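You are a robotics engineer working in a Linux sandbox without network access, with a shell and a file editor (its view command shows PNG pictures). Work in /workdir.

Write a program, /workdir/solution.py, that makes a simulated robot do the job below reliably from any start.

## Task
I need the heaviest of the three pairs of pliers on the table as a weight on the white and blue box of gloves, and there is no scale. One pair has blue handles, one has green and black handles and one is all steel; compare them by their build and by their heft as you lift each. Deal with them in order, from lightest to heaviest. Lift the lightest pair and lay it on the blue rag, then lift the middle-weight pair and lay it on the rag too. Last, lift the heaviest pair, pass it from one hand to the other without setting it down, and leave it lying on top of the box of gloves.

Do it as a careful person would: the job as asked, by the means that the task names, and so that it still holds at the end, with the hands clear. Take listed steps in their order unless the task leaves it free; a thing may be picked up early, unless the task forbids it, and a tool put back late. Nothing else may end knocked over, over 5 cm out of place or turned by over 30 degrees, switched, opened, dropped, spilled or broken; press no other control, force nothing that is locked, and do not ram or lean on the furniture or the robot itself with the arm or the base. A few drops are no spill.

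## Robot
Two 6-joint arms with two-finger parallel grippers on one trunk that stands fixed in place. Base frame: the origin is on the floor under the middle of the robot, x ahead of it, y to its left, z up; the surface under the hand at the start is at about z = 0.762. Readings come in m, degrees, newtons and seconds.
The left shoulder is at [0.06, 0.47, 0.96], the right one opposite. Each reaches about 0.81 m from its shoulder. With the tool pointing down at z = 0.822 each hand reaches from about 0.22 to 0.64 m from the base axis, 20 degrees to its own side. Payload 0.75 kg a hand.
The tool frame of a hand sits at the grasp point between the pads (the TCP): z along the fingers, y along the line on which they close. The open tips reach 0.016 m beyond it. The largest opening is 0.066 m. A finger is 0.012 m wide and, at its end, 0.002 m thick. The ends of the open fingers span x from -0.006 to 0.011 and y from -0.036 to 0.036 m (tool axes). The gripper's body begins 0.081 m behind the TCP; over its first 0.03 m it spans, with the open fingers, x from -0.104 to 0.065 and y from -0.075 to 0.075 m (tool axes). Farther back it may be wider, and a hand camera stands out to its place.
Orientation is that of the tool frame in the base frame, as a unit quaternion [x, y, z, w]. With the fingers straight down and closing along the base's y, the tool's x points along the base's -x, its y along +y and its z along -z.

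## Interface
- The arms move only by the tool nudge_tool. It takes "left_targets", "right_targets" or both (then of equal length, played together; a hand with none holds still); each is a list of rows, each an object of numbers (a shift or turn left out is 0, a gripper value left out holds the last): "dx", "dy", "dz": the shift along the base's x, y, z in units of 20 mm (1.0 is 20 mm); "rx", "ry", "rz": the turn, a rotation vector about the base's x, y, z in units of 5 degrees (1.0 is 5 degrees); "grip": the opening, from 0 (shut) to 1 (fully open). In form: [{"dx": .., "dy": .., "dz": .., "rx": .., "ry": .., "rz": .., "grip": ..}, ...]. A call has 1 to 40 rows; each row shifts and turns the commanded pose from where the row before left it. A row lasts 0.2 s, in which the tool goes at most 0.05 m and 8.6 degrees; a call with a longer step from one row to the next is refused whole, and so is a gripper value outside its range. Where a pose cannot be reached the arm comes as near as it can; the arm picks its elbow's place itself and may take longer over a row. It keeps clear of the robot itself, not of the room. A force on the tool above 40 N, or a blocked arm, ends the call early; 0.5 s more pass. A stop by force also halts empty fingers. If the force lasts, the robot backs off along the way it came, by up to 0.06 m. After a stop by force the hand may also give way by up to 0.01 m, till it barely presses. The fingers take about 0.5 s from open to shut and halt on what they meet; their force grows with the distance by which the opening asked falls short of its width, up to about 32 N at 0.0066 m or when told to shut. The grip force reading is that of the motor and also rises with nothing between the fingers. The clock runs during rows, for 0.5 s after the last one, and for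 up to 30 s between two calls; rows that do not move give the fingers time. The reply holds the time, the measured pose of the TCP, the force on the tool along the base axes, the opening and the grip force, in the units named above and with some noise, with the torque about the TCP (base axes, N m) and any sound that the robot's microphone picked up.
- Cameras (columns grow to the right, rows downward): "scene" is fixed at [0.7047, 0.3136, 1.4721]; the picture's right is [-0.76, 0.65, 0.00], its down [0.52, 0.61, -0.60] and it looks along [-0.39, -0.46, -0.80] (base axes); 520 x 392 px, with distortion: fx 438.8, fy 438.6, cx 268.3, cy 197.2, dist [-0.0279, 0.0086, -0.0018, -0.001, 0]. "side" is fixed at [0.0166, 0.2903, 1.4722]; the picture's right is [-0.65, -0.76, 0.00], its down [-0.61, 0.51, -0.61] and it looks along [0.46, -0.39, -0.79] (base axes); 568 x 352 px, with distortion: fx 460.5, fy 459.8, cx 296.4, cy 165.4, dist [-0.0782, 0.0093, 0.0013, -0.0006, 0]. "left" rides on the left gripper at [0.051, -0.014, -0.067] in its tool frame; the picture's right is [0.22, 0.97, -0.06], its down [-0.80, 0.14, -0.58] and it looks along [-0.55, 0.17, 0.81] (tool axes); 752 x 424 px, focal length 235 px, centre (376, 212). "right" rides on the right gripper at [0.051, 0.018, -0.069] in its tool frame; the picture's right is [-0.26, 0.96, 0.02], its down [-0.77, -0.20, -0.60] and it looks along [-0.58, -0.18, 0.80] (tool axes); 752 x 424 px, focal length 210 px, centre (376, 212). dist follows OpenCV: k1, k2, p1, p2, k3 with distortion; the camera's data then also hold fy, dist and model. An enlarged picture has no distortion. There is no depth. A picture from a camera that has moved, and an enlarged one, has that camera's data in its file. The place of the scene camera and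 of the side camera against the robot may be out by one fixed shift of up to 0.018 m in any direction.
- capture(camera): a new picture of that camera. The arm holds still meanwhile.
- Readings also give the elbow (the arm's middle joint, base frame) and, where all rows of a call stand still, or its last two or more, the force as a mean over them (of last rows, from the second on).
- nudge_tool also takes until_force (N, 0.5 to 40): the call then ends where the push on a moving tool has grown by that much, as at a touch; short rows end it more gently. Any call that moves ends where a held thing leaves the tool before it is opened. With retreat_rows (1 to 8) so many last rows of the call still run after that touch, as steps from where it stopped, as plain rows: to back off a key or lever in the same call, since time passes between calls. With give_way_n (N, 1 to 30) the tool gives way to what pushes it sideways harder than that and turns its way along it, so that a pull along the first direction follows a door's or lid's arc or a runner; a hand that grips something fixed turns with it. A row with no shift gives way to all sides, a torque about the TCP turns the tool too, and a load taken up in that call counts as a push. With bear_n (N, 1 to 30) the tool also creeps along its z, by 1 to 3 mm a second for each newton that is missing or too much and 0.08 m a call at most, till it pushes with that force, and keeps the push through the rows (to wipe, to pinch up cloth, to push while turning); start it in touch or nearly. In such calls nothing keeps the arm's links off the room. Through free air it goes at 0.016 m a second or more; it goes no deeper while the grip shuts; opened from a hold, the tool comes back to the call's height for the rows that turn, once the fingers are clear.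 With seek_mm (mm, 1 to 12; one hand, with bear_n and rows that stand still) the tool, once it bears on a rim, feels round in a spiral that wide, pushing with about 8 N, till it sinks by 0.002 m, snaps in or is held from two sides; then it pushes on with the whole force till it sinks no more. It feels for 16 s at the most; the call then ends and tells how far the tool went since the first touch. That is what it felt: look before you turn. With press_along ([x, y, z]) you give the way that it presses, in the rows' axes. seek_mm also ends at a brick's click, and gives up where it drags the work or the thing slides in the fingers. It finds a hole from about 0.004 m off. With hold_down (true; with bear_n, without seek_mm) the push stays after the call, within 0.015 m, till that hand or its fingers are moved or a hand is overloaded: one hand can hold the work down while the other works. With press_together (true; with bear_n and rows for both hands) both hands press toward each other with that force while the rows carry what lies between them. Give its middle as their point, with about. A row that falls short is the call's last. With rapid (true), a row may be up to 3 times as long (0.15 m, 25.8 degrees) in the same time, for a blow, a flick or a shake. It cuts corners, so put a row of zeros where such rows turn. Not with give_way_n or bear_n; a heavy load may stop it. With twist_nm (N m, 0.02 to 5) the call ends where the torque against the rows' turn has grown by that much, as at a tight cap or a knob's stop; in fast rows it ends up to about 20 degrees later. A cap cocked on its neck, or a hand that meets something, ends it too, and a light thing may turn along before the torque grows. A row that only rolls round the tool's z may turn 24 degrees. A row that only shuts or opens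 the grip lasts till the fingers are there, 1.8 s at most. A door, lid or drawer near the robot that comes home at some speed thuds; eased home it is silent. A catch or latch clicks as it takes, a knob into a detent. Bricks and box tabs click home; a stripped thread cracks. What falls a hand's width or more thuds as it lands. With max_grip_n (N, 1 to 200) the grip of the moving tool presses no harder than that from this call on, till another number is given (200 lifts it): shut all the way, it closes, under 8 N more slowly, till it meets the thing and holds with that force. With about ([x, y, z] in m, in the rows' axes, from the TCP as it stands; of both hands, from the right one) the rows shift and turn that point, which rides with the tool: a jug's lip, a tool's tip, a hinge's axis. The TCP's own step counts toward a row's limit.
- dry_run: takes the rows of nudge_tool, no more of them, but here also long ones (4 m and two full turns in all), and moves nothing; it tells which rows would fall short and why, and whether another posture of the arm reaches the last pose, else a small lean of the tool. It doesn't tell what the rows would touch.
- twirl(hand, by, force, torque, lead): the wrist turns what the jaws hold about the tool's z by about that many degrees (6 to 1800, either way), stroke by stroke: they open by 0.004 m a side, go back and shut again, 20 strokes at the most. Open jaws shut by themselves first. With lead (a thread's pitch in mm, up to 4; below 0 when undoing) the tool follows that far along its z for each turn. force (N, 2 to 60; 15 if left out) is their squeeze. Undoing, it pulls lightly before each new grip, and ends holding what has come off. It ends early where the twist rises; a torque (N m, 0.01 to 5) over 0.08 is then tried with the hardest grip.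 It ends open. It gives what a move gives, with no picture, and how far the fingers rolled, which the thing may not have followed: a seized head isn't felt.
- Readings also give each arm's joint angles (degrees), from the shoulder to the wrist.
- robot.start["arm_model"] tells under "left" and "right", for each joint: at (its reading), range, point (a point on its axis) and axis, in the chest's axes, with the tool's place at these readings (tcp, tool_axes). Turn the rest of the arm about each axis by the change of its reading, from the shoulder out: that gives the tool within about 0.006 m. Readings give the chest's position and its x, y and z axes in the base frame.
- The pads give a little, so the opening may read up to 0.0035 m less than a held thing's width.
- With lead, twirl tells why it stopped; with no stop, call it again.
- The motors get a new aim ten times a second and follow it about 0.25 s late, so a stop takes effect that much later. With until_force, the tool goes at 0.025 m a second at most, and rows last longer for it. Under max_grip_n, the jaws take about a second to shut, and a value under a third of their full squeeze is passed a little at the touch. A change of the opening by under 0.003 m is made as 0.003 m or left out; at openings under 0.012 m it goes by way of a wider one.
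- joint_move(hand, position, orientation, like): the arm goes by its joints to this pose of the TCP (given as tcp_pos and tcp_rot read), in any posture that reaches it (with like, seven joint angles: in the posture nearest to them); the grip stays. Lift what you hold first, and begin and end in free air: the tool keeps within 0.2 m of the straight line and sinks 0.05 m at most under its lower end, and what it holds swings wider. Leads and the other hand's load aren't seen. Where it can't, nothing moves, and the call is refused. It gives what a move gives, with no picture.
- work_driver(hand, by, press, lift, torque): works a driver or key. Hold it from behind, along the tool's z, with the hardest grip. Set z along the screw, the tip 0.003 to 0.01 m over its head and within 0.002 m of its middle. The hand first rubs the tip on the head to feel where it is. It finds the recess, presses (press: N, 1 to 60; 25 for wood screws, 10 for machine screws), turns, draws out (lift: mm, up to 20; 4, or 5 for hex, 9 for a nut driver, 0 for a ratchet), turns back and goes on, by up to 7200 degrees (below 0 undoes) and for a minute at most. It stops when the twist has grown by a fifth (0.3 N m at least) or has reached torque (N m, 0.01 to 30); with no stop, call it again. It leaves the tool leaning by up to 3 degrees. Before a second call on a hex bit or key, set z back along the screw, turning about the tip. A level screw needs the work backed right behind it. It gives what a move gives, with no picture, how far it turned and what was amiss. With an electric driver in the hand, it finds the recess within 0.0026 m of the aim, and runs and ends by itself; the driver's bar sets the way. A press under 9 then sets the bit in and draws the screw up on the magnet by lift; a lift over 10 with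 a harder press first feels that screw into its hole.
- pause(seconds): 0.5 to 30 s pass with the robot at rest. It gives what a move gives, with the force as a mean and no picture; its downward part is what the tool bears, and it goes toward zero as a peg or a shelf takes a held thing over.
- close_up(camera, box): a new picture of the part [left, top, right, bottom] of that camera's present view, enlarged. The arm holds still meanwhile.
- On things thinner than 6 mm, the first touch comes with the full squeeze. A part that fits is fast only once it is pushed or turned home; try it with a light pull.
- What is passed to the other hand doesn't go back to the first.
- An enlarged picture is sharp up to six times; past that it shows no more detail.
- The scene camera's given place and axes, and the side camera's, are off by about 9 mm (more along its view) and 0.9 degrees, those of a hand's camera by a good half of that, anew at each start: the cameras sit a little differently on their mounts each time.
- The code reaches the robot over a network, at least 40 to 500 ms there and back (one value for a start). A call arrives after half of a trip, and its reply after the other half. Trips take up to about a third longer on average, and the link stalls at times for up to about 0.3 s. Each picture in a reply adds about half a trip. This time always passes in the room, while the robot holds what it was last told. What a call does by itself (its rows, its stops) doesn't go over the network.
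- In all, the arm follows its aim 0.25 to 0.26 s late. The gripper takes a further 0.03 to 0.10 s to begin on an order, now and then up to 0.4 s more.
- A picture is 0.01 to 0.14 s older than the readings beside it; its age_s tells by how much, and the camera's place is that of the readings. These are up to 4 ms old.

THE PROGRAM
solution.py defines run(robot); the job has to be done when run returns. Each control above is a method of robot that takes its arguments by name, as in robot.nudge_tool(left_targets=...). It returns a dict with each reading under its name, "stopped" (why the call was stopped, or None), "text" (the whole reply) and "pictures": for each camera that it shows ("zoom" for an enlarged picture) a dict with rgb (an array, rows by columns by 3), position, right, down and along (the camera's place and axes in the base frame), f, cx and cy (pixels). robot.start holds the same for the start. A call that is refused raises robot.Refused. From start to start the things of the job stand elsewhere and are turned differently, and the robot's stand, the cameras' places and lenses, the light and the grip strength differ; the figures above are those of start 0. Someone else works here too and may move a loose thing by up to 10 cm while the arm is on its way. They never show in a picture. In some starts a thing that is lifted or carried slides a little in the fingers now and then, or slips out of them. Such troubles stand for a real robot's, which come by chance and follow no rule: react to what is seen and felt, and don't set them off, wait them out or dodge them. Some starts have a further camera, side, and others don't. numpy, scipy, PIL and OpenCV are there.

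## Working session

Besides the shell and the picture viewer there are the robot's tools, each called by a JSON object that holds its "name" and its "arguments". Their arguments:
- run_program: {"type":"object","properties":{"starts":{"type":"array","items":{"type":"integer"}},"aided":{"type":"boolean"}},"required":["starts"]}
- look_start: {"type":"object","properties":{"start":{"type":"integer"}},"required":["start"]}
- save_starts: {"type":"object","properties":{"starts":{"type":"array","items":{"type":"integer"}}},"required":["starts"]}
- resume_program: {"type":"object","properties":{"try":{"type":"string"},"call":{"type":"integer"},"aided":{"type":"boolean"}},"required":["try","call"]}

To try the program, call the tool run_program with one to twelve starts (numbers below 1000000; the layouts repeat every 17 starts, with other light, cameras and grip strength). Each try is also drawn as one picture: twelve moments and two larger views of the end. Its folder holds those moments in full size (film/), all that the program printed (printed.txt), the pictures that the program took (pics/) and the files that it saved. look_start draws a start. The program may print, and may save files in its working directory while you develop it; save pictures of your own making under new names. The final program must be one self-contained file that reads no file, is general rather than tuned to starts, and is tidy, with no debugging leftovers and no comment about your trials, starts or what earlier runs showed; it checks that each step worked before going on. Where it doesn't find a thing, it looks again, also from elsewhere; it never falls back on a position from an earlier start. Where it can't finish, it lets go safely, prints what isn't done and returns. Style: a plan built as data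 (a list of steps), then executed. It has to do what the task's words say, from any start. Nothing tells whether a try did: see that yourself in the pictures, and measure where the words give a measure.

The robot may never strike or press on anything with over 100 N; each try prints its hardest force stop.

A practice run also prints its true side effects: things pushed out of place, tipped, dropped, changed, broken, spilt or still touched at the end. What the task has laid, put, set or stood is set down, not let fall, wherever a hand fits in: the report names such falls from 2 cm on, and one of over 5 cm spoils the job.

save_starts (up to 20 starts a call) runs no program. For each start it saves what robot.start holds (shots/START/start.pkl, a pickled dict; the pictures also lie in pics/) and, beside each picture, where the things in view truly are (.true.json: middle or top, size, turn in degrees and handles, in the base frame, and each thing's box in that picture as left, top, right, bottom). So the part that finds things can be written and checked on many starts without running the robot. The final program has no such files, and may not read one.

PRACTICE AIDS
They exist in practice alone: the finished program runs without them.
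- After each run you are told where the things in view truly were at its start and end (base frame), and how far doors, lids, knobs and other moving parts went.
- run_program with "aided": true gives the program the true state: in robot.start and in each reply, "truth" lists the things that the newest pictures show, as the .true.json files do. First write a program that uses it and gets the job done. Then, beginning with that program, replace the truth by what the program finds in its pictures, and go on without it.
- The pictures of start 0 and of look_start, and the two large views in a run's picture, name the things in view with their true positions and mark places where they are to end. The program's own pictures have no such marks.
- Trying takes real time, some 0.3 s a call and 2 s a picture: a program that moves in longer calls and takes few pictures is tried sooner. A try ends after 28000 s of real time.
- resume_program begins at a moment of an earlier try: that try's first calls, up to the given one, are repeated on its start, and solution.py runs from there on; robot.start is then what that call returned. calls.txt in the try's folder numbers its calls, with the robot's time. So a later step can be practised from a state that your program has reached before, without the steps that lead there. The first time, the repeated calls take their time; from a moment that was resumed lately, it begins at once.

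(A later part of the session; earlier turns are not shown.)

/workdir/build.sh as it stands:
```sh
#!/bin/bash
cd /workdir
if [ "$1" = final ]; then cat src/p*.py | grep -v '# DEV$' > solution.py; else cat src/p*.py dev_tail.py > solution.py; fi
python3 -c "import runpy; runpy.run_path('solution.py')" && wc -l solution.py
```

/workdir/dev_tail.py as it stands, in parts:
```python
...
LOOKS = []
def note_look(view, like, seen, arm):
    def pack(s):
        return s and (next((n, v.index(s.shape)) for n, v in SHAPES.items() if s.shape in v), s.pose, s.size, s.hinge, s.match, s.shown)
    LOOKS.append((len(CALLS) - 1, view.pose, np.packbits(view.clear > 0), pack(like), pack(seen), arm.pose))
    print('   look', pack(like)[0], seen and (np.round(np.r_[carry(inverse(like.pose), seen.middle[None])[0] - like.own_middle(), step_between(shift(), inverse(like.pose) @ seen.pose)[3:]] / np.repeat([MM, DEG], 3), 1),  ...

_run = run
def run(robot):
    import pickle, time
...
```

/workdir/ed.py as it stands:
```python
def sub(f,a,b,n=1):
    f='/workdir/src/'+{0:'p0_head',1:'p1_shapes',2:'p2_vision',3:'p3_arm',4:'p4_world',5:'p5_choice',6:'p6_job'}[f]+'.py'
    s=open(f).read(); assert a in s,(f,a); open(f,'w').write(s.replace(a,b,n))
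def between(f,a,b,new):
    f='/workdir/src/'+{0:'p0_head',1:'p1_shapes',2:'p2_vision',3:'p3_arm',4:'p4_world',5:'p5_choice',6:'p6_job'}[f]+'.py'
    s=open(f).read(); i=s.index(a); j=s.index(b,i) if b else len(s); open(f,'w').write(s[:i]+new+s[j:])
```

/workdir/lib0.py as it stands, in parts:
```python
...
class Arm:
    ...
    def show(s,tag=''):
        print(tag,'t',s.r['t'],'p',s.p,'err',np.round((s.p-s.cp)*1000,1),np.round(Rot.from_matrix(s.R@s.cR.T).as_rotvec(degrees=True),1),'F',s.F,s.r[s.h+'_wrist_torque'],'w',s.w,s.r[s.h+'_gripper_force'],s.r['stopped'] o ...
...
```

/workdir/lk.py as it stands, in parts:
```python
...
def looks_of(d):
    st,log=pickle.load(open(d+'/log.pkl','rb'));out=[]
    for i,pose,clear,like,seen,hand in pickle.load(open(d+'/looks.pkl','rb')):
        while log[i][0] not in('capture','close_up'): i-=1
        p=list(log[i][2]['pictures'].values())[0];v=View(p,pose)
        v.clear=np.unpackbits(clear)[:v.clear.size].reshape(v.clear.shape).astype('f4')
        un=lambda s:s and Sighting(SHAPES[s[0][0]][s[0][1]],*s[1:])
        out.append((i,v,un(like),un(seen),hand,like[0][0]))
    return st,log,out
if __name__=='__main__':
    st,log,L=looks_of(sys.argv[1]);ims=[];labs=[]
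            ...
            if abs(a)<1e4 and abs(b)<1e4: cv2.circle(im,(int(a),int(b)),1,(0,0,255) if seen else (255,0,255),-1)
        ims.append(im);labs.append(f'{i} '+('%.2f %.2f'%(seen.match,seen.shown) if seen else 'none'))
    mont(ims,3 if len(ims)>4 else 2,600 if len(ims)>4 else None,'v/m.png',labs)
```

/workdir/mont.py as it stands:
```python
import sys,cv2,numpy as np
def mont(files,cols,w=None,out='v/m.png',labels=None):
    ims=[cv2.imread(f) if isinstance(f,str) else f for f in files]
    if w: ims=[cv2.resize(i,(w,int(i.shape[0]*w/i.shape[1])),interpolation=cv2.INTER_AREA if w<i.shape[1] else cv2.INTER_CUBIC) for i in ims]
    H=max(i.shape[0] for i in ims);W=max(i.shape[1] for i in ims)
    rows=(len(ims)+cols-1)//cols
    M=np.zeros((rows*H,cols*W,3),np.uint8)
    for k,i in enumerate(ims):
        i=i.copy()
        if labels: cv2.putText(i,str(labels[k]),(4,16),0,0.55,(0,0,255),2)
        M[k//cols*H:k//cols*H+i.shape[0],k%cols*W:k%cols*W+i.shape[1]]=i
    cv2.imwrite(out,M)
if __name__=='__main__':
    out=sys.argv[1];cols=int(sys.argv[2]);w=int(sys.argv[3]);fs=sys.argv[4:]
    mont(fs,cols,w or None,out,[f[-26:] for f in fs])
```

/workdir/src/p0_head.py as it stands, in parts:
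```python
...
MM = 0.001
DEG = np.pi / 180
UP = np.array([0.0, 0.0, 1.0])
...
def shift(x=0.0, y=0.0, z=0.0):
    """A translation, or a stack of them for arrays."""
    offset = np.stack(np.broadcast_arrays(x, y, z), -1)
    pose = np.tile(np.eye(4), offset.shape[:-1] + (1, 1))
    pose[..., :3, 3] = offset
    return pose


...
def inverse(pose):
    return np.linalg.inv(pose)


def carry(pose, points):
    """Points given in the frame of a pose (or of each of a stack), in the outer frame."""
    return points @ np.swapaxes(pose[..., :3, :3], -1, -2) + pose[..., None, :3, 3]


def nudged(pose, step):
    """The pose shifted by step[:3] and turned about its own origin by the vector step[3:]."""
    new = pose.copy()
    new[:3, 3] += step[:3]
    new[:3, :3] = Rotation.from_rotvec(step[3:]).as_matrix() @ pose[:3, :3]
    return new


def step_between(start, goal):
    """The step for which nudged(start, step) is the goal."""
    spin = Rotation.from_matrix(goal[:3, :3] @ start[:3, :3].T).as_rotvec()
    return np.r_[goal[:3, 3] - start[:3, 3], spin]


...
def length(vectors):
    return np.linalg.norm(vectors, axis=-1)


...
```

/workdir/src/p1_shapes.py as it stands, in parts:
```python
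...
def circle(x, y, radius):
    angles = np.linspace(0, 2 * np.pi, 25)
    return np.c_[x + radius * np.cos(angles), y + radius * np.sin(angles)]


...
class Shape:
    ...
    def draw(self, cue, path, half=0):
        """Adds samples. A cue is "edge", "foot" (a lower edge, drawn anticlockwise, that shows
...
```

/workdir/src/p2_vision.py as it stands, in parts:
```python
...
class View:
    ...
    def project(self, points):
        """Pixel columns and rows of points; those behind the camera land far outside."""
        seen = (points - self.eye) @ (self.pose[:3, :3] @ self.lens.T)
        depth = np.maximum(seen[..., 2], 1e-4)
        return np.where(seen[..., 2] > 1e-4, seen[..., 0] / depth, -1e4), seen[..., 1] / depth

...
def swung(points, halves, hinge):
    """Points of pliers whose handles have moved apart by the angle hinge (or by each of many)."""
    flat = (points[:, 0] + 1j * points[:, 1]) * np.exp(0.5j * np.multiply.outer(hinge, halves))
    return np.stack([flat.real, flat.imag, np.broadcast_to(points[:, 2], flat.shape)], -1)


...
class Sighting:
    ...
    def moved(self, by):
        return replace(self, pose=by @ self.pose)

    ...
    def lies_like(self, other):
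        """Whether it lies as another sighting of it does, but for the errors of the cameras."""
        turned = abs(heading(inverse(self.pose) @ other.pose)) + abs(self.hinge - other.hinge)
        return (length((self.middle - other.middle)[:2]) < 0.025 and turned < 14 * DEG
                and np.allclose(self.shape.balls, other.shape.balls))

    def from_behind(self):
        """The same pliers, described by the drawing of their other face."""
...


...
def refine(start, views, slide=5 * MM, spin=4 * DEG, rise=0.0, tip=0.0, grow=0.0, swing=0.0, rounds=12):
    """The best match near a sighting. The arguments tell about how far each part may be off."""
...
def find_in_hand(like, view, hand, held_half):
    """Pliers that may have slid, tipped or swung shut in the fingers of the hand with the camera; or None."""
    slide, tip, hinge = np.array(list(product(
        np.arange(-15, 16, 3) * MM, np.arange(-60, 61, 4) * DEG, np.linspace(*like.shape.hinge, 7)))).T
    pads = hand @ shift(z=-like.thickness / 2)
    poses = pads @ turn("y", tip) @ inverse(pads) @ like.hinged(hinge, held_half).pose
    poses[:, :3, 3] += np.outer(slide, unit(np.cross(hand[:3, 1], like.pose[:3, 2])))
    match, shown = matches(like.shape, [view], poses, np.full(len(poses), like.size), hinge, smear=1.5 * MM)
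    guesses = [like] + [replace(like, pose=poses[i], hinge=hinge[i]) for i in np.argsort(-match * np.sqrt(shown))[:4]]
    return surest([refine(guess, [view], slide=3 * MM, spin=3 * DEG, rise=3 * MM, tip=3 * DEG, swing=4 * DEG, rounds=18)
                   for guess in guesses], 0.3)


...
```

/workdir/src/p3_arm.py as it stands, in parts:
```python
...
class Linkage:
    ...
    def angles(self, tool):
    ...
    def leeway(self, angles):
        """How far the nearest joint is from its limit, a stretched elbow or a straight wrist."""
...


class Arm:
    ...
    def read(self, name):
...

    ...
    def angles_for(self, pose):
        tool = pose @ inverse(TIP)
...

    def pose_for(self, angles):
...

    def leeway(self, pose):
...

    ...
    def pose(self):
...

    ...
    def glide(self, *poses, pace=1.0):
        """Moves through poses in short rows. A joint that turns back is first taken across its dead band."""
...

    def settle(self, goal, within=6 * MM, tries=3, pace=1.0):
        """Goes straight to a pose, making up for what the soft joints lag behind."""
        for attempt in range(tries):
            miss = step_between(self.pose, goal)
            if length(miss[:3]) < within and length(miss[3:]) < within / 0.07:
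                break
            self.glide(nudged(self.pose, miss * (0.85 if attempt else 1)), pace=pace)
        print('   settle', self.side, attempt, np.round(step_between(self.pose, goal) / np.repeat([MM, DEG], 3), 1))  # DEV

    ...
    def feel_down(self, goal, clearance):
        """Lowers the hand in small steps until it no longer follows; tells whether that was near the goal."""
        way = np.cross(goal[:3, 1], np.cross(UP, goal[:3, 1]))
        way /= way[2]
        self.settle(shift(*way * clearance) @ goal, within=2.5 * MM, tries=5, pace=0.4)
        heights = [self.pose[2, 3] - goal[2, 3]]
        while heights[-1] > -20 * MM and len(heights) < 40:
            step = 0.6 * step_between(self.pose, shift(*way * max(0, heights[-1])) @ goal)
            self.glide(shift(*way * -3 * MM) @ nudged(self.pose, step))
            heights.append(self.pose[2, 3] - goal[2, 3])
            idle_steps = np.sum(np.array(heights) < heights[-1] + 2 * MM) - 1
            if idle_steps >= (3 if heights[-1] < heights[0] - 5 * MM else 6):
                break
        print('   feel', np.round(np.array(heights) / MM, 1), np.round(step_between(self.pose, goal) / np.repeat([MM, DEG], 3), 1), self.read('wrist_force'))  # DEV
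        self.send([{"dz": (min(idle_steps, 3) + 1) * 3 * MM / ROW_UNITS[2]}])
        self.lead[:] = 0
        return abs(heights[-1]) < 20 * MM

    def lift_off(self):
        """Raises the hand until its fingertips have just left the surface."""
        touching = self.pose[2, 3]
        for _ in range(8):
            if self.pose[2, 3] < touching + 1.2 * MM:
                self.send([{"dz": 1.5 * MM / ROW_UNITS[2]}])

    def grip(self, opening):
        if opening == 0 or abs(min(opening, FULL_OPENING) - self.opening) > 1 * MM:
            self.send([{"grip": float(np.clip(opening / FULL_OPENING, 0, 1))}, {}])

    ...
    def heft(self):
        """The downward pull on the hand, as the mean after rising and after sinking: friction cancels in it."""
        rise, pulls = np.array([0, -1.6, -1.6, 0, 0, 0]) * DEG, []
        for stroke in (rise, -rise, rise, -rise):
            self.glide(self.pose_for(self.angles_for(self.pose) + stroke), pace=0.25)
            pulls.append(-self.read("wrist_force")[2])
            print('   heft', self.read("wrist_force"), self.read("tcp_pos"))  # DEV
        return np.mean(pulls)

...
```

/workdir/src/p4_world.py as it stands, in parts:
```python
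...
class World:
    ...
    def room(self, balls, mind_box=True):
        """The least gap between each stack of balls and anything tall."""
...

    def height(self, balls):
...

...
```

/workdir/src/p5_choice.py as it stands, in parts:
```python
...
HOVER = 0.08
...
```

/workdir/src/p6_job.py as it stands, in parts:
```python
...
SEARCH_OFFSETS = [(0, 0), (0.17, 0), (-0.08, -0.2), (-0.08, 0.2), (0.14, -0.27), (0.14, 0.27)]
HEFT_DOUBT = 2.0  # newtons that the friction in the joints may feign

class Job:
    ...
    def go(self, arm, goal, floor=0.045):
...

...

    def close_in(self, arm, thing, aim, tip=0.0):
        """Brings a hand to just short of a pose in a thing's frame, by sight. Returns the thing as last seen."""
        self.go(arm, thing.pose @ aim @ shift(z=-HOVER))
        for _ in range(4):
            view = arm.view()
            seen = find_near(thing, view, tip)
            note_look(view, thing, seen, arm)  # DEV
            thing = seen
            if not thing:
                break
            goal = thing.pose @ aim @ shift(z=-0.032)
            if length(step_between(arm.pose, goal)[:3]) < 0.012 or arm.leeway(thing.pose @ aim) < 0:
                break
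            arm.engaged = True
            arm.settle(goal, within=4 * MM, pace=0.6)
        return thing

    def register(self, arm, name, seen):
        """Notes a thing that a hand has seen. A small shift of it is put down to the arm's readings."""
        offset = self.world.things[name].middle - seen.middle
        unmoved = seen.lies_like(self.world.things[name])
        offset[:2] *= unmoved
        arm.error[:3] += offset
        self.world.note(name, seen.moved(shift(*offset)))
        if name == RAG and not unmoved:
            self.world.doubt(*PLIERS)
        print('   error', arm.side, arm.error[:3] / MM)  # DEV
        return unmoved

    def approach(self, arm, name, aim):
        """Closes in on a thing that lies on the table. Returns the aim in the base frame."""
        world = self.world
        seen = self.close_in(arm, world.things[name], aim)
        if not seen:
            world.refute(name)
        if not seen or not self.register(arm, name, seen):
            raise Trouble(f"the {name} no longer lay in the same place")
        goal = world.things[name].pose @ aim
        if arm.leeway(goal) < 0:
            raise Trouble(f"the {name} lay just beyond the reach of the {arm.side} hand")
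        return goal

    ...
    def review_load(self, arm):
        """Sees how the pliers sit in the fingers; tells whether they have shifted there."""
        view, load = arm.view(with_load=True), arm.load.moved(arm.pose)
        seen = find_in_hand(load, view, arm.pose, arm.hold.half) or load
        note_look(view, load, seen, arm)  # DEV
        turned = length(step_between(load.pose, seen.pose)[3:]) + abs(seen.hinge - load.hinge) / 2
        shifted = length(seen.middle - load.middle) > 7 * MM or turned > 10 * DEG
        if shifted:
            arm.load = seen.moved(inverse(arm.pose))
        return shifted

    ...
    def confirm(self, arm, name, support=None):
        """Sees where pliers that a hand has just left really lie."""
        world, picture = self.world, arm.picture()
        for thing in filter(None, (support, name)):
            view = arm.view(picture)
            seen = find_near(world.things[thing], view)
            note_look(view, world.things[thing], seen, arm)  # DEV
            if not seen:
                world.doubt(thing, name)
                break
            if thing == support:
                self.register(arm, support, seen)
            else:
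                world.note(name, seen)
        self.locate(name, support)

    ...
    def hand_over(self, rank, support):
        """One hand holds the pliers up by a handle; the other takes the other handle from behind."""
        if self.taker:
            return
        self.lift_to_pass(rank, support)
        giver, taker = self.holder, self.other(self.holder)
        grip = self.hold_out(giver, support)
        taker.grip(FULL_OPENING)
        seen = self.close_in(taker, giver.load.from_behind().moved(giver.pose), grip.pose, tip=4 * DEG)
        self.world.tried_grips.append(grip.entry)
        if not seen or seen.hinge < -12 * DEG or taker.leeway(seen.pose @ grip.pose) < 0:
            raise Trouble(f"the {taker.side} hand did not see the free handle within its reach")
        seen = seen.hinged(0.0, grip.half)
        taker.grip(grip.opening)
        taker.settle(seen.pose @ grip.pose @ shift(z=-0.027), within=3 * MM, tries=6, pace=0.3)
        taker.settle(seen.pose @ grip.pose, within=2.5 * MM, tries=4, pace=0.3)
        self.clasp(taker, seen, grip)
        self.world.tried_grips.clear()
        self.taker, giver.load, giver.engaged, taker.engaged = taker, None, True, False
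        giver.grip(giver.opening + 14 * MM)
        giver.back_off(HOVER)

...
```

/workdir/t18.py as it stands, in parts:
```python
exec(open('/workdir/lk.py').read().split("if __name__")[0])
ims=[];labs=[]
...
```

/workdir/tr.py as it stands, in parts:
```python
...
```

```bash
cd /workdir && cat > lk2.py <<'EOF'
exec(open('/workdir/lk.py').read().split("if __name__")[0])
ims=[];labs=[]
for a in sys.argv[1:]:
    d,sel=a.split(':');sel=eval('['+sel+']');d=glob.glob('runs/'+d.replace('_','_start'))[0]
    st,log,L=looks_of(d);done=set()
    for i,v,like,seen,hand,n in L:
        if i+1 not in sel: continue
        done.add(i+1)
        im=draw(v,[],1);im[cv2.morphologyEx(v.clear,cv2.MORPH_GRADIENT,np.ones((2,2)))>0]=(0,255,255)
        s=seen or like;u,w=v.project(carry(s.pose,swung(s.shape.points,s.shape.halves,s.hinge)*s.size)[s.shape.cues=='edge'])
        for a,b in zip(u,w):
            if abs(a)<1e4 and abs(b)<1e4: cv2.circle(im,(int(a),int(b)),1,(0,0,255) if seen else (255,0,255),-1)
        ims.append(im);labs.append(f'{d[14:]}:{i+1} '+('%.2f %.2f'%(seen.match,seen.shown) if seen else 'none'))
    for i in sel:
        if i not in done and log[i-1][2].get('pictures'):
            for k,p in log[i-1][2]['pictures'].items():
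                ims.append(cv2.resize(np.ascontiguousarray(p['rgb'][...,::-1]),(752,424)));labs.append(f'{d[14:]}:{i} {k}')
mont(ims,3 if len(ims)>4 else 2,560 if len(ims)>4 else None,'v/m.png',labs)
EOF
python3 lk2.py 012_39:203,206 012_50:177,223,239 012_46:215 012_42:47 012_49:45,63
```

```text
(no output)
```

View /workdir/v/m.png

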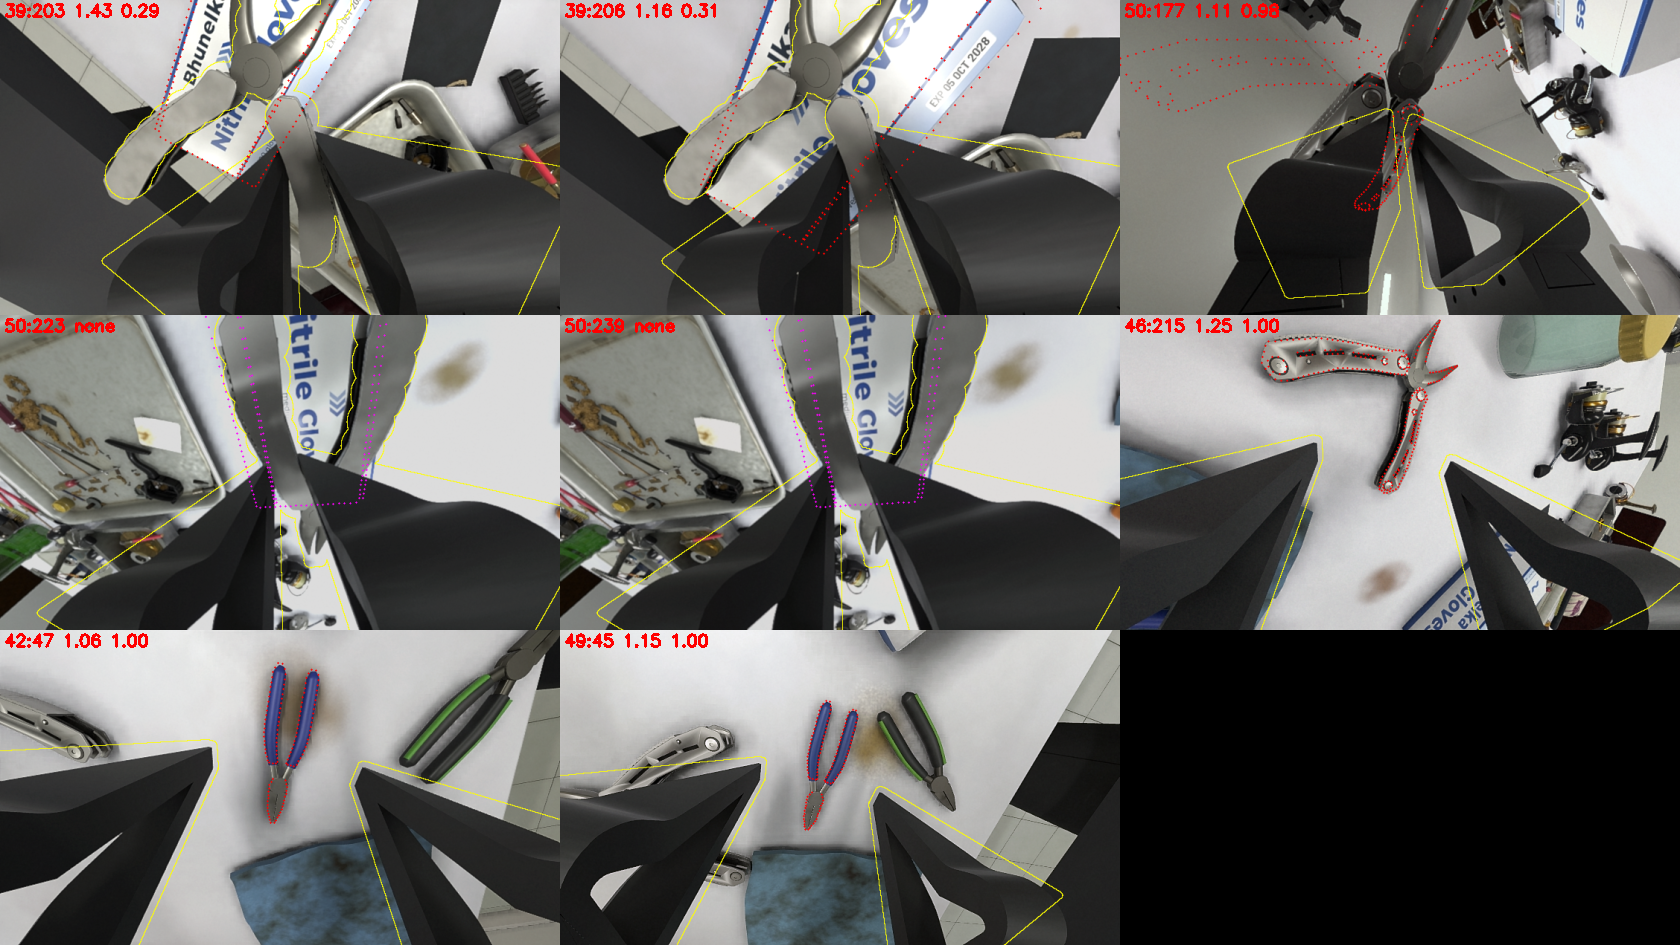

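```bash
cd /workdir && sh() { awk -F'[][]' -v a=$2 -v b=$3 '$2>=a && $2<=b' runs/012_start$1/dev.txt | grep -v 'heft\|settle' | cut -c1-210; echo; }; sh 46 40 160 | grep -v cands; grep -h feel runs/012*/dev.txt | sed 's/.*feel \[//; s/\].*//' | awk '{printf "%s ", $NF}'
```

```text
[52]    look ('blue-handled pliers', 0) (array([-17.3, -10. ,  17. ,   0. ,   0. ,   0.5]), 'hinge 1 m 1.03 sh 1.00')
[55]    look ('blue-handled pliers', 0) (array([1.1, 1.3, 3.1, 0. , 0. , 0.2]), 'hinge 0 m 1.02 sh 1.00')
[55]    note blue-handled pliers [ 0.4553 -0.0385  0.7416] 0 size 1.013 hinge 0 m 1.02 sh 1.00
[55]    error left [ 16.3004   8.4825 -20.0896]
[66]    feel [12.6  9.7  7.4  6.   1.5 -0.5 -1.3 -2.6 -2.7 -2.7] [-0.   2.3  2.7  0.1  0.3  0. ] [-3.4  2.8  7.1]
[68]    clasp 0.0067 0.0079 33.1
[75] Heft of the blue-handled pliers: about 1.0 N, which fits their build.
[75] Done: lift the lightest pliers.
[76]    look ('blue-handled pliers', 0) (array([ -0.4,   2.3,   0.8,  -6.8, -14.6,  -6.4]), 'hinge 1 m 1.18 sh 0.46')
[80]    look ('blue-handled pliers', 0) (array([-0.4, -0.1,  0.4, -4.1, -1.4,  0.6]), 'hinge 0 m 1.16 sh 0.45')
[82]    look ('blue rag', 0) (array([  8.7,  -0.3, -11.5,   0. ,   0. ,  -2.6]), 'hinge 0 m 1.10 sh 0.50')
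[85]    look ('blue rag', 0) (array([-1.9,  2.2,  4.5,  0. ,  0. ,  1.8]), 'hinge 0 m 1.11 sh 0.44')
[85]    note blue rag [0.4463 0.1607 0.7416] 4 size 1.049 hinge 0 m 1.11 sh 0.44
[85]    error left [  9.5483   5.9481 -13.0705]
[90] While trying to lay the lightest pliers on the rag: the pliers slipped out of the left hand.
[95]    find green-and-black pliers 1.3 [0.48   0.0094 0.7462]
[95]    note green-and-black pliers [0.4534 0.0057 0.7416] 8 size 1.001 hinge 1 m 1.00 sh 1.00
[95]    find all-steel pliers 1.12 [0.6112 0.0786 0.7492]
[95]    note all-steel pliers [0.6445 0.0734 0.7416] 163 size 0.948 hinge 0 m 0.82 sh 0.97
[95]    find blue-handled pliers 0.97 [0.4139 0.1623 0.7456]
[95]    note blue-handled pliers [0.4172 0.1846 0.7416] -98 size 1.026 hinge 4 m 0.97 sh 1.00
[95]    take blue-handled pliers 0.01 ('left', 'at 30,0 lean -12 cant 0 half 0 spare 26 camx -1.0')
[101]    look ('blue-handled pliers', 0) (array([11.5, 12.5,  0.3,  0. ,  0. ,  0.6]), 'hinge 3 m 1.00 sh 1.00')
[104]    look ('blue-handled pliers', 0) (array([ 0.1, -1.6,  4.2,  0. ,  0. , -0.8]), 'hinge 3 m 0.99 sh 0.98')
[104]    note blue-handled pliers [0.4172 0.1846 0.7416] -99 size 1.026 hinge 3 m 0.99 sh 0.98
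[104]    error left [  0.521   19.0547 -17.5619]
[114]    feel [13.   9.6  5.7  3.2  1.3 -1.  -1.2 -1.4 -1.5] [-1.2  1.   1.5 -0.1  0.3 -0. ] [-12.5  15.5  10.8]
[124]    clasp 0.0262 0.0271 32.8
[128]    look ('blue-handled pliers', 0) (array([ 1.6,  1.3,  0.3,  0.9, -2.7, -2.7]), 'hinge 0 m 1.05 sh 0.73')
[131]    look ('blue-handled pliers', 0) (array([ 1.6,  1.3, -0. ,  0.7, -2.9, -2.8]), 'hinge 0 m 1.04 sh 0.74')
[133]    look ('blue rag', 0) (array([ -9.8,   2.4, -14.5,   0. ,   0. ,  -8. ]), 'hinge 0 m 1.07 sh 0.45')
[135]    look ('blue rag', 0) (array([-0.2,  2.5,  4.6,  0. ,  0. ,  0.7]), 'hinge 0 m 1.06 sh 0.37')
[135]    note blue rag [0.4463 0.1607 0.7416] -3 size 1.049 hinge 0 m 1.06 sh 0.37
[135]    error left [10.4928 14.8416 -7.6734]
[142]    feel [13.3 11.9  7.6  4.6  3.6  3.2  3.1] [-1.7  1.1 -3.1  0.2  0.3 -0. ] [-7.6  8.4 13.4]
[143]    note blue-handled pliers [0.4208 0.1845 0.7513] -100 size 1.026 hinge 0 m 0.99 sh 0.98
[148]    look ('blue rag', 0) (array([-1.3,  6.9, -0.1,  0. ,  0. , -1.1]), 'hinge 0 m 1.03 sh 0.57')
[148]    note blue rag [0.4463 0.1607 0.7416] -4 size 1.049 hinge 0 m 1.03 sh 0.57
[148]    error left [11.3584  7.9235 -7.6019]
[148]    look ('blue-handled pliers', 0) (array([ 6.5,  3.6, -3.7,  0. ,  0. , -0.3]), 'hinge 1 m 1.02 sh 1.00')
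[148]    note blue-handled pliers [0.4235 0.1774 0.7477] -100 size 1.026 hinge 1 m 1.02 sh 1.00
[148]    rests blue-handled pliers 0.05665146375149479 0.004801882212731812
[148] Done: lay the lightest pliers on the rag.
[148]    take green-and-black pliers 1.02 ('left', 'at 31,-0 lean -22 cant 0 half 0 spare 24 camx 0.9')
[156]    look ('green-and-black pliers', 0) (array([-1. , -8.5, 11.7,  0. ,  0. , -2.8]), 'hinge 0 m 1.12 sh 1.00')
[159]    look ('green-and-black pliers', 0) (array([-0. ,  0.9,  0.3,  0. ,  0. ,  0.1]), 'hinge 0 m 1.07 sh 1.00')
[159]    note green-and-black pliers [0.4532 0.007  0.7416] 5 size 1.001 hinge 0 m 1.07 sh 1.00
[159]    error left [ 11.2386  15.6494 -19.6348]

-4.7 -4.3 -4. -5.5 0.2 7. -1.2 -5.1 -4.3 -4.3 0.4 -4.3 -3.2 -4.6 0.2 -4.8 4.7 1.7 -4.8 -5.4 -5.3 -4.4 -3.8 -0.7 2.8 3.9 -3.2 -4.2 -1. 2.8 2.7 1.3 -4.1 3.1 -2.1 0.3 2. -2.7 -1.5 3.1 -2.7 0.3 -4.8 7.4 -2.3 -4.9 -3.6 -5.2 -1. 1.5 -4. -4.7 -3.7 -4.7 -0.6 -0.7 -7. -6.2 -2.5 -6. -4.6 -2.8 -0.6 2.1 -2.1 1.3 0.6 2.3 5.3 
```

```bash
cd /workdir && cat > fe.py <<'EOF'
exec(open('/workdir/off.py').read())
import re
for d in sorted(glob.glob(sys.argv[1])):
    st,log=pickle.load(open(d+'/log.pkl','rb'));o=[]
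    for l in open(d+'/dev.txt'):
        m=re.match(r'\[(\d+)\]\s+feel \[(.*?)\]',l)
        if m:
            i=int(m[1]);h=float(m[2].split()[-1]);s='left' if 'left_targets' in log[i][1] else 'right'
            j=i
            while 'grip' not in log[j][1].get(s+'_targets',[{}])[0]: j+=1
            z=[log[k][2][s+'_tcp_pos'][2]*1000 for k in (i-1,j-1,j)];F=[log[k][2][s+'_wrist_force'][2] for k in (i-1,j)]
            o.append('%.0f:%+.1f/%+.1f F%.0f>%.0f'%(h,z[1]-z[0],z[2]-z[0],*F))
    print(d[-7:],' | '.join(o))
EOF
python3 fe.py 'runs/012*'; python3 tr.py runs/012_start46 112 127 | cut -c1-130
```

```text
start34 -5:-0.1/+0.0 F5>-0 | -4:-0.8/-0.8 F4>-7 | -4:+0.2/+0.2 F6>-0 | -6:+0.9/+1.3 F3>-9 | 0:+0.1/+0.1 F7>-0 | 7:+0.5/+0.4 F10>0
start35 -1:+0.0/-0.1 F9>1 | -5:-0.5/-0.6 F4>-4 | -4:-0.2/-0.3 F5>1 | -4:-0.4/-0.4 F2>-8 | 0:+0.0/+0.1 F9>2 | -4:+0.4/+0.4 F11>-1
start39 -3:+0.2/+0.3 F9>-0 | -5:+0.3/+0.0 F7>-9 | 0:+0.0/+0.4 F20>3 | -5:+1.3/+1.4 F5>-9 | 5:+0.0/+0.2 F16>2 | 2:+0.5/+0.7 F11>1
start42 -5:+0.0/+4.7 F4>0 | -5:-0.2/-0.2 F4>-0 | -5:+2.0/+2.0 F3>0 | -4:-0.1/+0.2 F9>-0 | -4:+2.5/+2.7 F2>-4 | -1:+0.1/-0.3 F10>2 | 3:+0.3/+0.8 F18>3
start43 4:-0.1/-0.3 F13>3 | -3:-0.2/-0.2 F6>-4 | -4:-0.6/-0.5 F4>-1 | -1:+0.1/+0.2 F10>-3 | 3:+0.5/+0.3 F9>1 | 3:+0.1/+0.5 F11>1
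start45 1:+0.0/+0.0 F11>4 | -4:-0.1/-0.1 F6>0 | 3:+0.0/+0.0 F15>2 | -2:-0.1/-0.1 F9>-2 | 0:+0.3/+0.2 F17>4 | 2:+0.5/+1.0 F17>-2
start46 -3:-0.1/-0.3 F7>1 | -2:+1.1/+1.0 F11>-0 | 3:+0.2/+0.2 F13>2 | -3:+0.2/+0.3 F9>1 | 0:+0.2/+0.1 F12>1 | -5:+0.1/-0.7 F7>-1 | 7:+1.0/+1.2 F12>0
start47 -2:+0.2/+0.1 F16>-1 | -5:+0.5/+0.5 F5>0 | -4:+0.4/+0.9 F11>0 | -5:+0.3/+0.4 F2>0 | -1:+0.2/+0.1 F12>2 | 2:+0.3/+1.1 F8>4
start48 -4:+0.1/+0.1 F10>1 | -5:+0.0/+0.3 F6>-0 | -4:+0.1/+0.3 F10>0 | -5:+0.4/+0.4 F2>1 | -1:+0.0/-0.1 F10>2 | -1:+0.4/+0.4 F11>3
start49 -7:+1.8/+7.0 F1>-2 | -6:-0.4/+0.2 F-3>-2 | -2:+0.9/+0.8 F9>-1 | -6:+0.7/+0.9 F-3>-1 | -5:+0.0/+0.0 F2>-6 | -3:+0.2/-0.1 F6>-0 | -1:+0.6/+0.7 F11>0
start50 2:+0.3/+0.3 F21>3 | -2:+1.0/+1.1 F18>0 | 1:+0.0/+0.0 F16>0 | 1:+1.1/+1.2 F19>1 | 2:+0.2/+0.4 F11>1 | 5:+0.6/+0.7 F16>0
112 l 1  t 211.6 [0.4119, 0.128, 0.7738] F [-8.7, 9.7, 9.7] [0.3, -2.1, 0.8] w 0.0531 0.066  
113 l 1  t 212.4 [0.4122, 0.1276, 0.7736] F [-12.5, 15.5, 10.8] [0.6, -1.1, 1.0] w 0.0531 0.066  
114 l 1  t 213.3 [0.4108, 0.1293, 0.7738] F [-5.2, 6.2, 1.0] [1.5, -0.9, 1.3] w 0.0529 0.066  
115 l 1  t 214.1 [0.4104, 0.13, 0.774] F [-1.7, 3.1, -0.1] [1.1, -1.5, 0.6] w 0.0529 0.066  
116 l 1  t 214.9 [0.41, 0.1305, 0.774] F [-2.9, 5.5, -0.7] [0.4, -2.0, 1.1] w 0.0529 0.066  
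117 l 1  t 215.8 [0.4098, 0.1311, 0.774] F [-5.4, 7.6, -1.3] [0.7, -1.4, 1.2] w 0.0529 0.066  
118 l 1  t 216.6 [0.4092, 0.1318, 0.7744] F [-5.9, 8.2, -1.5] [1.3, -0.5, 0.5] w 0.0529 0.066  
119 l 1  t 217.4 [0.4091, 0.1318, 0.7744] F [0.1, 1.6, -3.7] [1.5, -1.2, -0.2] w 0.0529 0.066  
120 l 1  t 218.3 [0.4085, 0.132, 0.7745] F [0.6, 0.9, -4.7] [1.2, -2.0, 0.9] w 0.0529 0.066  
121 l 1  t 219.1 [0.4081, 0.133, 0.7747] F [-4.9, 7.0, -4.4] [1.3, -2.0, 0.3] w 0.0529 0.066  
122 l 1  t 219.9 [0.408, 0.1331, 0.7747] F [-0.4, 1.5, -6.2] [0.9, -1.8, 0.8] w 0.0529 0.066  
123 l 2 g t 221.6 [0.4076, 0.1329, 0.7746] F [5.3, -6.9, -0.2] [1.4, -1.7, 0.4] w 0.0262 0.066  
124 l 4  t 223.0 [0.4073, 0.1296, 0.8038] F [-1.0, 3.0, -10.1] [0.4, -1.8, 0.3] w 0.0262 0.066  
125 l 2  t 224.1 [0.4078, 0.1248, 0.8224] F [-0.5, 1.7, -9.7] [1.4, -1.2, 0.1] w 0.0262 0.066  
126 l 3  t 225.3 [0.4101, 0.1114, 0.8526] F [-0.2, 2.4, -10.2] [1.3, -2.1, 1.2] w 0.0262 0.066  
```

```bash
cd /workdir && cat > e4.py <<'EOF'
from ed import *
sub(3,'''            self.glide(shift(*way * -3 * MM) @ nudged(self.pose, step))
''','''            step[2] = 0
            self.glide(shift(*(way if heights[-1] > 0 else UP) * -3 * MM) @ nudged(self.pose, step))
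''')
sub(3,'(min(idle_steps, 3) + 1) * 3 * MM','min(idle_steps, 3) * 3.5 * MM')
between(3,'        touching = self.pose[2, 3]','    def grip','''        touching = self.pose[2, 3]
        for _ in range(8):
            if self.pose[2, 3] < touching + 1 * MM:
                self.bend(np.array([0, -0.15, 0, 0, 0, 0]) * DEG)

''')
sub(3,'''            self.glide(self.pose_for(self.angles_for(self.pose) + stroke), pace=0.25)
''','''            self.bend(stroke)
''')
sub(3,'''    def settle(self''','''    def bend(self, by):
        """Turns the joints slowly by these angles."""
        self.glide(self.pose_for(self.angles_for(self.pose) + by), pace=0.25)

    def settle(self''')
sub(2,'''                   for guess in guesses], 0.3)''','''                   for guess in guesses], 0.2)''')
between(6,'    def close_in(self','    def register','''    def look_closely(self, arm, thing, tip):
        view = arm.view()
        seen = find_near(thing, view, tip)
        note_look(view, thing, seen, arm)  # DEV
        return seen

    def sight(self, arm, thing, goal, tip):
        """Looks for a thing from above the goal, and from beside that if the fingers or the load hide it."""
        for number, stand in enumerate(goal @ shift(*LOOKOUTS.T)):
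            balls = arm.balls(stand, arm.opening)
            if number == 0 or min(arm.leeway(stand), self.world.room(balls), self.world.height(balls)) > 0.04:
                self.go(arm, stand)
                if seen := self.look_closely(arm, thing, tip):
                    return seen
        return None

    def close_in(self, arm, thing, aim, tip=0.0):
        """Brings a hand to just short of a pose in a thing's frame, by sight. Returns the thing as last seen."""
        thing = self.sight(arm, thing, thing.pose @ aim, tip)
        for _ in range(3):
            if not thing or arm.leeway(thing.pose @ aim) < 0:
                break
            goal = thing.pose @ aim @ shift(z=-0.032)
            if length(step_between(arm.pose, goal)[:3]) < 0.012:
                break
            if length((inverse(goal) @ arm.pose)[:2, 3]) > 0.03:
                self.go(arm, thing.pose @ aim @ shift(z=-HOVER))
            arm.engaged = True
            arm.settle(goal, within=4 * MM, pace=0.6)
            view = arm.view()
            seen = find_near(thing, view, tip)
            note_look(view, thing, seen, arm)  # DEV
            if seen or not arm.load or refine(thing, [view], rounds=0).shown > 0.35:
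                thing = seen
        return thing

''')
sub(6,'''    def look_closely(self, arm, thing, tip):
        view = arm.view()
        seen = find_near(thing, view, tip)
        note_look(view, thing, seen, arm)  # DEV
        return seen

''','')
sub(6,'''                if seen := self.look_closely(arm, thing, tip):
''','''                if seen := find_near(thing, arm.view(), tip):
''')
sub(6,'''            note_look(view, thing, seen, arm)  # DEV
            if seen or not''','''            if seen or not''')
sub(6,'''            view = arm.view(picture)
            seen = find_near(world.things[thing], view)
            note_look(view, world.things[thing], seen, arm)  # DEV
''','''            seen = find_near(world.things[thing], arm.view(picture))
''')
sub(6,'''        view, load = arm.view(with_load=True), arm.load.moved(arm.pose)
        seen = find_in_hand(load, view, arm.pose, arm.hold.half) or load
        note_look(view, load, seen, arm)  # DEV
''','''        load = arm.load.moved(arm.pose)
        seen = find_in_hand(load, arm.view(with_load=True), arm.pose, arm.hold.half) or load
''')
sub(6,'''HEFT_DOUBT =''','''LOOKOUTS = np.array([(0, 0, -HOVER), (0, 0.07, -0.11), (0, -0.07, -0.11), (0.06, 0, -0.13)])
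HEFT_DOUBT =''')
sub(6,'no longer lay in the same place','did not show in the expected place')
s=open('dev_tail.py').read()
s=s.replace("def note_look(view, like, seen, arm):","def note_look(view, like, seen, hand):").replace("pack(seen), arm.pose))","pack(seen), hand))")
s=s.replace("_run = run\n",'''_near, _inhand = find_near, find_in_hand
def find_near(like, view, tip=0.0):
    seen = _near(like, view, tip); note_look(view, like, seen, None); return seen
def find_in_hand(like, view, hand, half):
    seen = _inhand(like, view, hand, half); note_look(view, like, seen, hand); return seen

_run = run
''')
open('dev_tail.py','w').write(s)
EOF
python3 e4.py && ./build.sh
```

```text
1998 solution.py
```

```bash
cd /workdir && cat > e5.py <<'EOF'
from ed import *
sub(6,'''    def sight(self, arm, thing, goal, tip):
        """Looks for a thing from above the goal, and from beside that if the fingers or the load hide it."""
        for number, stand in enumerate(goal @ shift(*LOOKOUTS.T)):''','''    def sight(self, arm, thing, aim, tip=0.0):
        """Looks for a thing from above a pose in its frame, and from beside that if it does not show."""
        for number, stand in enumerate(thing.pose @ aim @ shift(*LOOKOUTS.T)):''')
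sub(6,'''        thing = self.sight(arm, thing, thing.pose @ aim, tip)
''','')
sub(6,'''        seen = self.close_in(arm, world.things[name], aim)
''','''        seen = self.sight(arm, world.things[name], aim)
        if seen and seen.lies_like(world.things[name]):
            seen = self.close_in(arm, seen, aim)
''')
sub(6,'''        seen = self.close_in(taker, giver.load.from_behind().moved(giver.pose), grip.pose, tip=4 * DEG)
''','''        seen = self.sight(taker, giver.load.from_behind().moved(giver.pose), grip.pose, tip=4 * DEG)
        seen = self.close_in(taker, seen, grip.pose, tip=4 * DEG)
''')
EOF
python3 e5.py && ./build.sh; cat > sm.sh <<'EOF'
#!/bin/bash
for d in runs/$1*; do echo "== $d: $(grep Heft $d/dev.txt | sed 's/.*about //; s/ N, which//; s/ their build.//; s/ fits//' | tr '\n' ' ') $(grep 'real s' $d/dev.txt)"; grep 'While\|Not done\|Shifting' $d/dev.txt | sed 's/While trying to //' | cut -c1-170; done
EOF
cat > sh.sh <<'EOF'
#!/bin/bash
awk -F'[][]' -v a=$3 -v b=$4 '$2>=a && $2<=b' runs/$1_start$2/dev.txt | grep -v "heft\|${5:-settle}" | cut -c1-200; echo
EOF
chmod +x sm.sh sh.sh
```

```text
2000 solution.py
```

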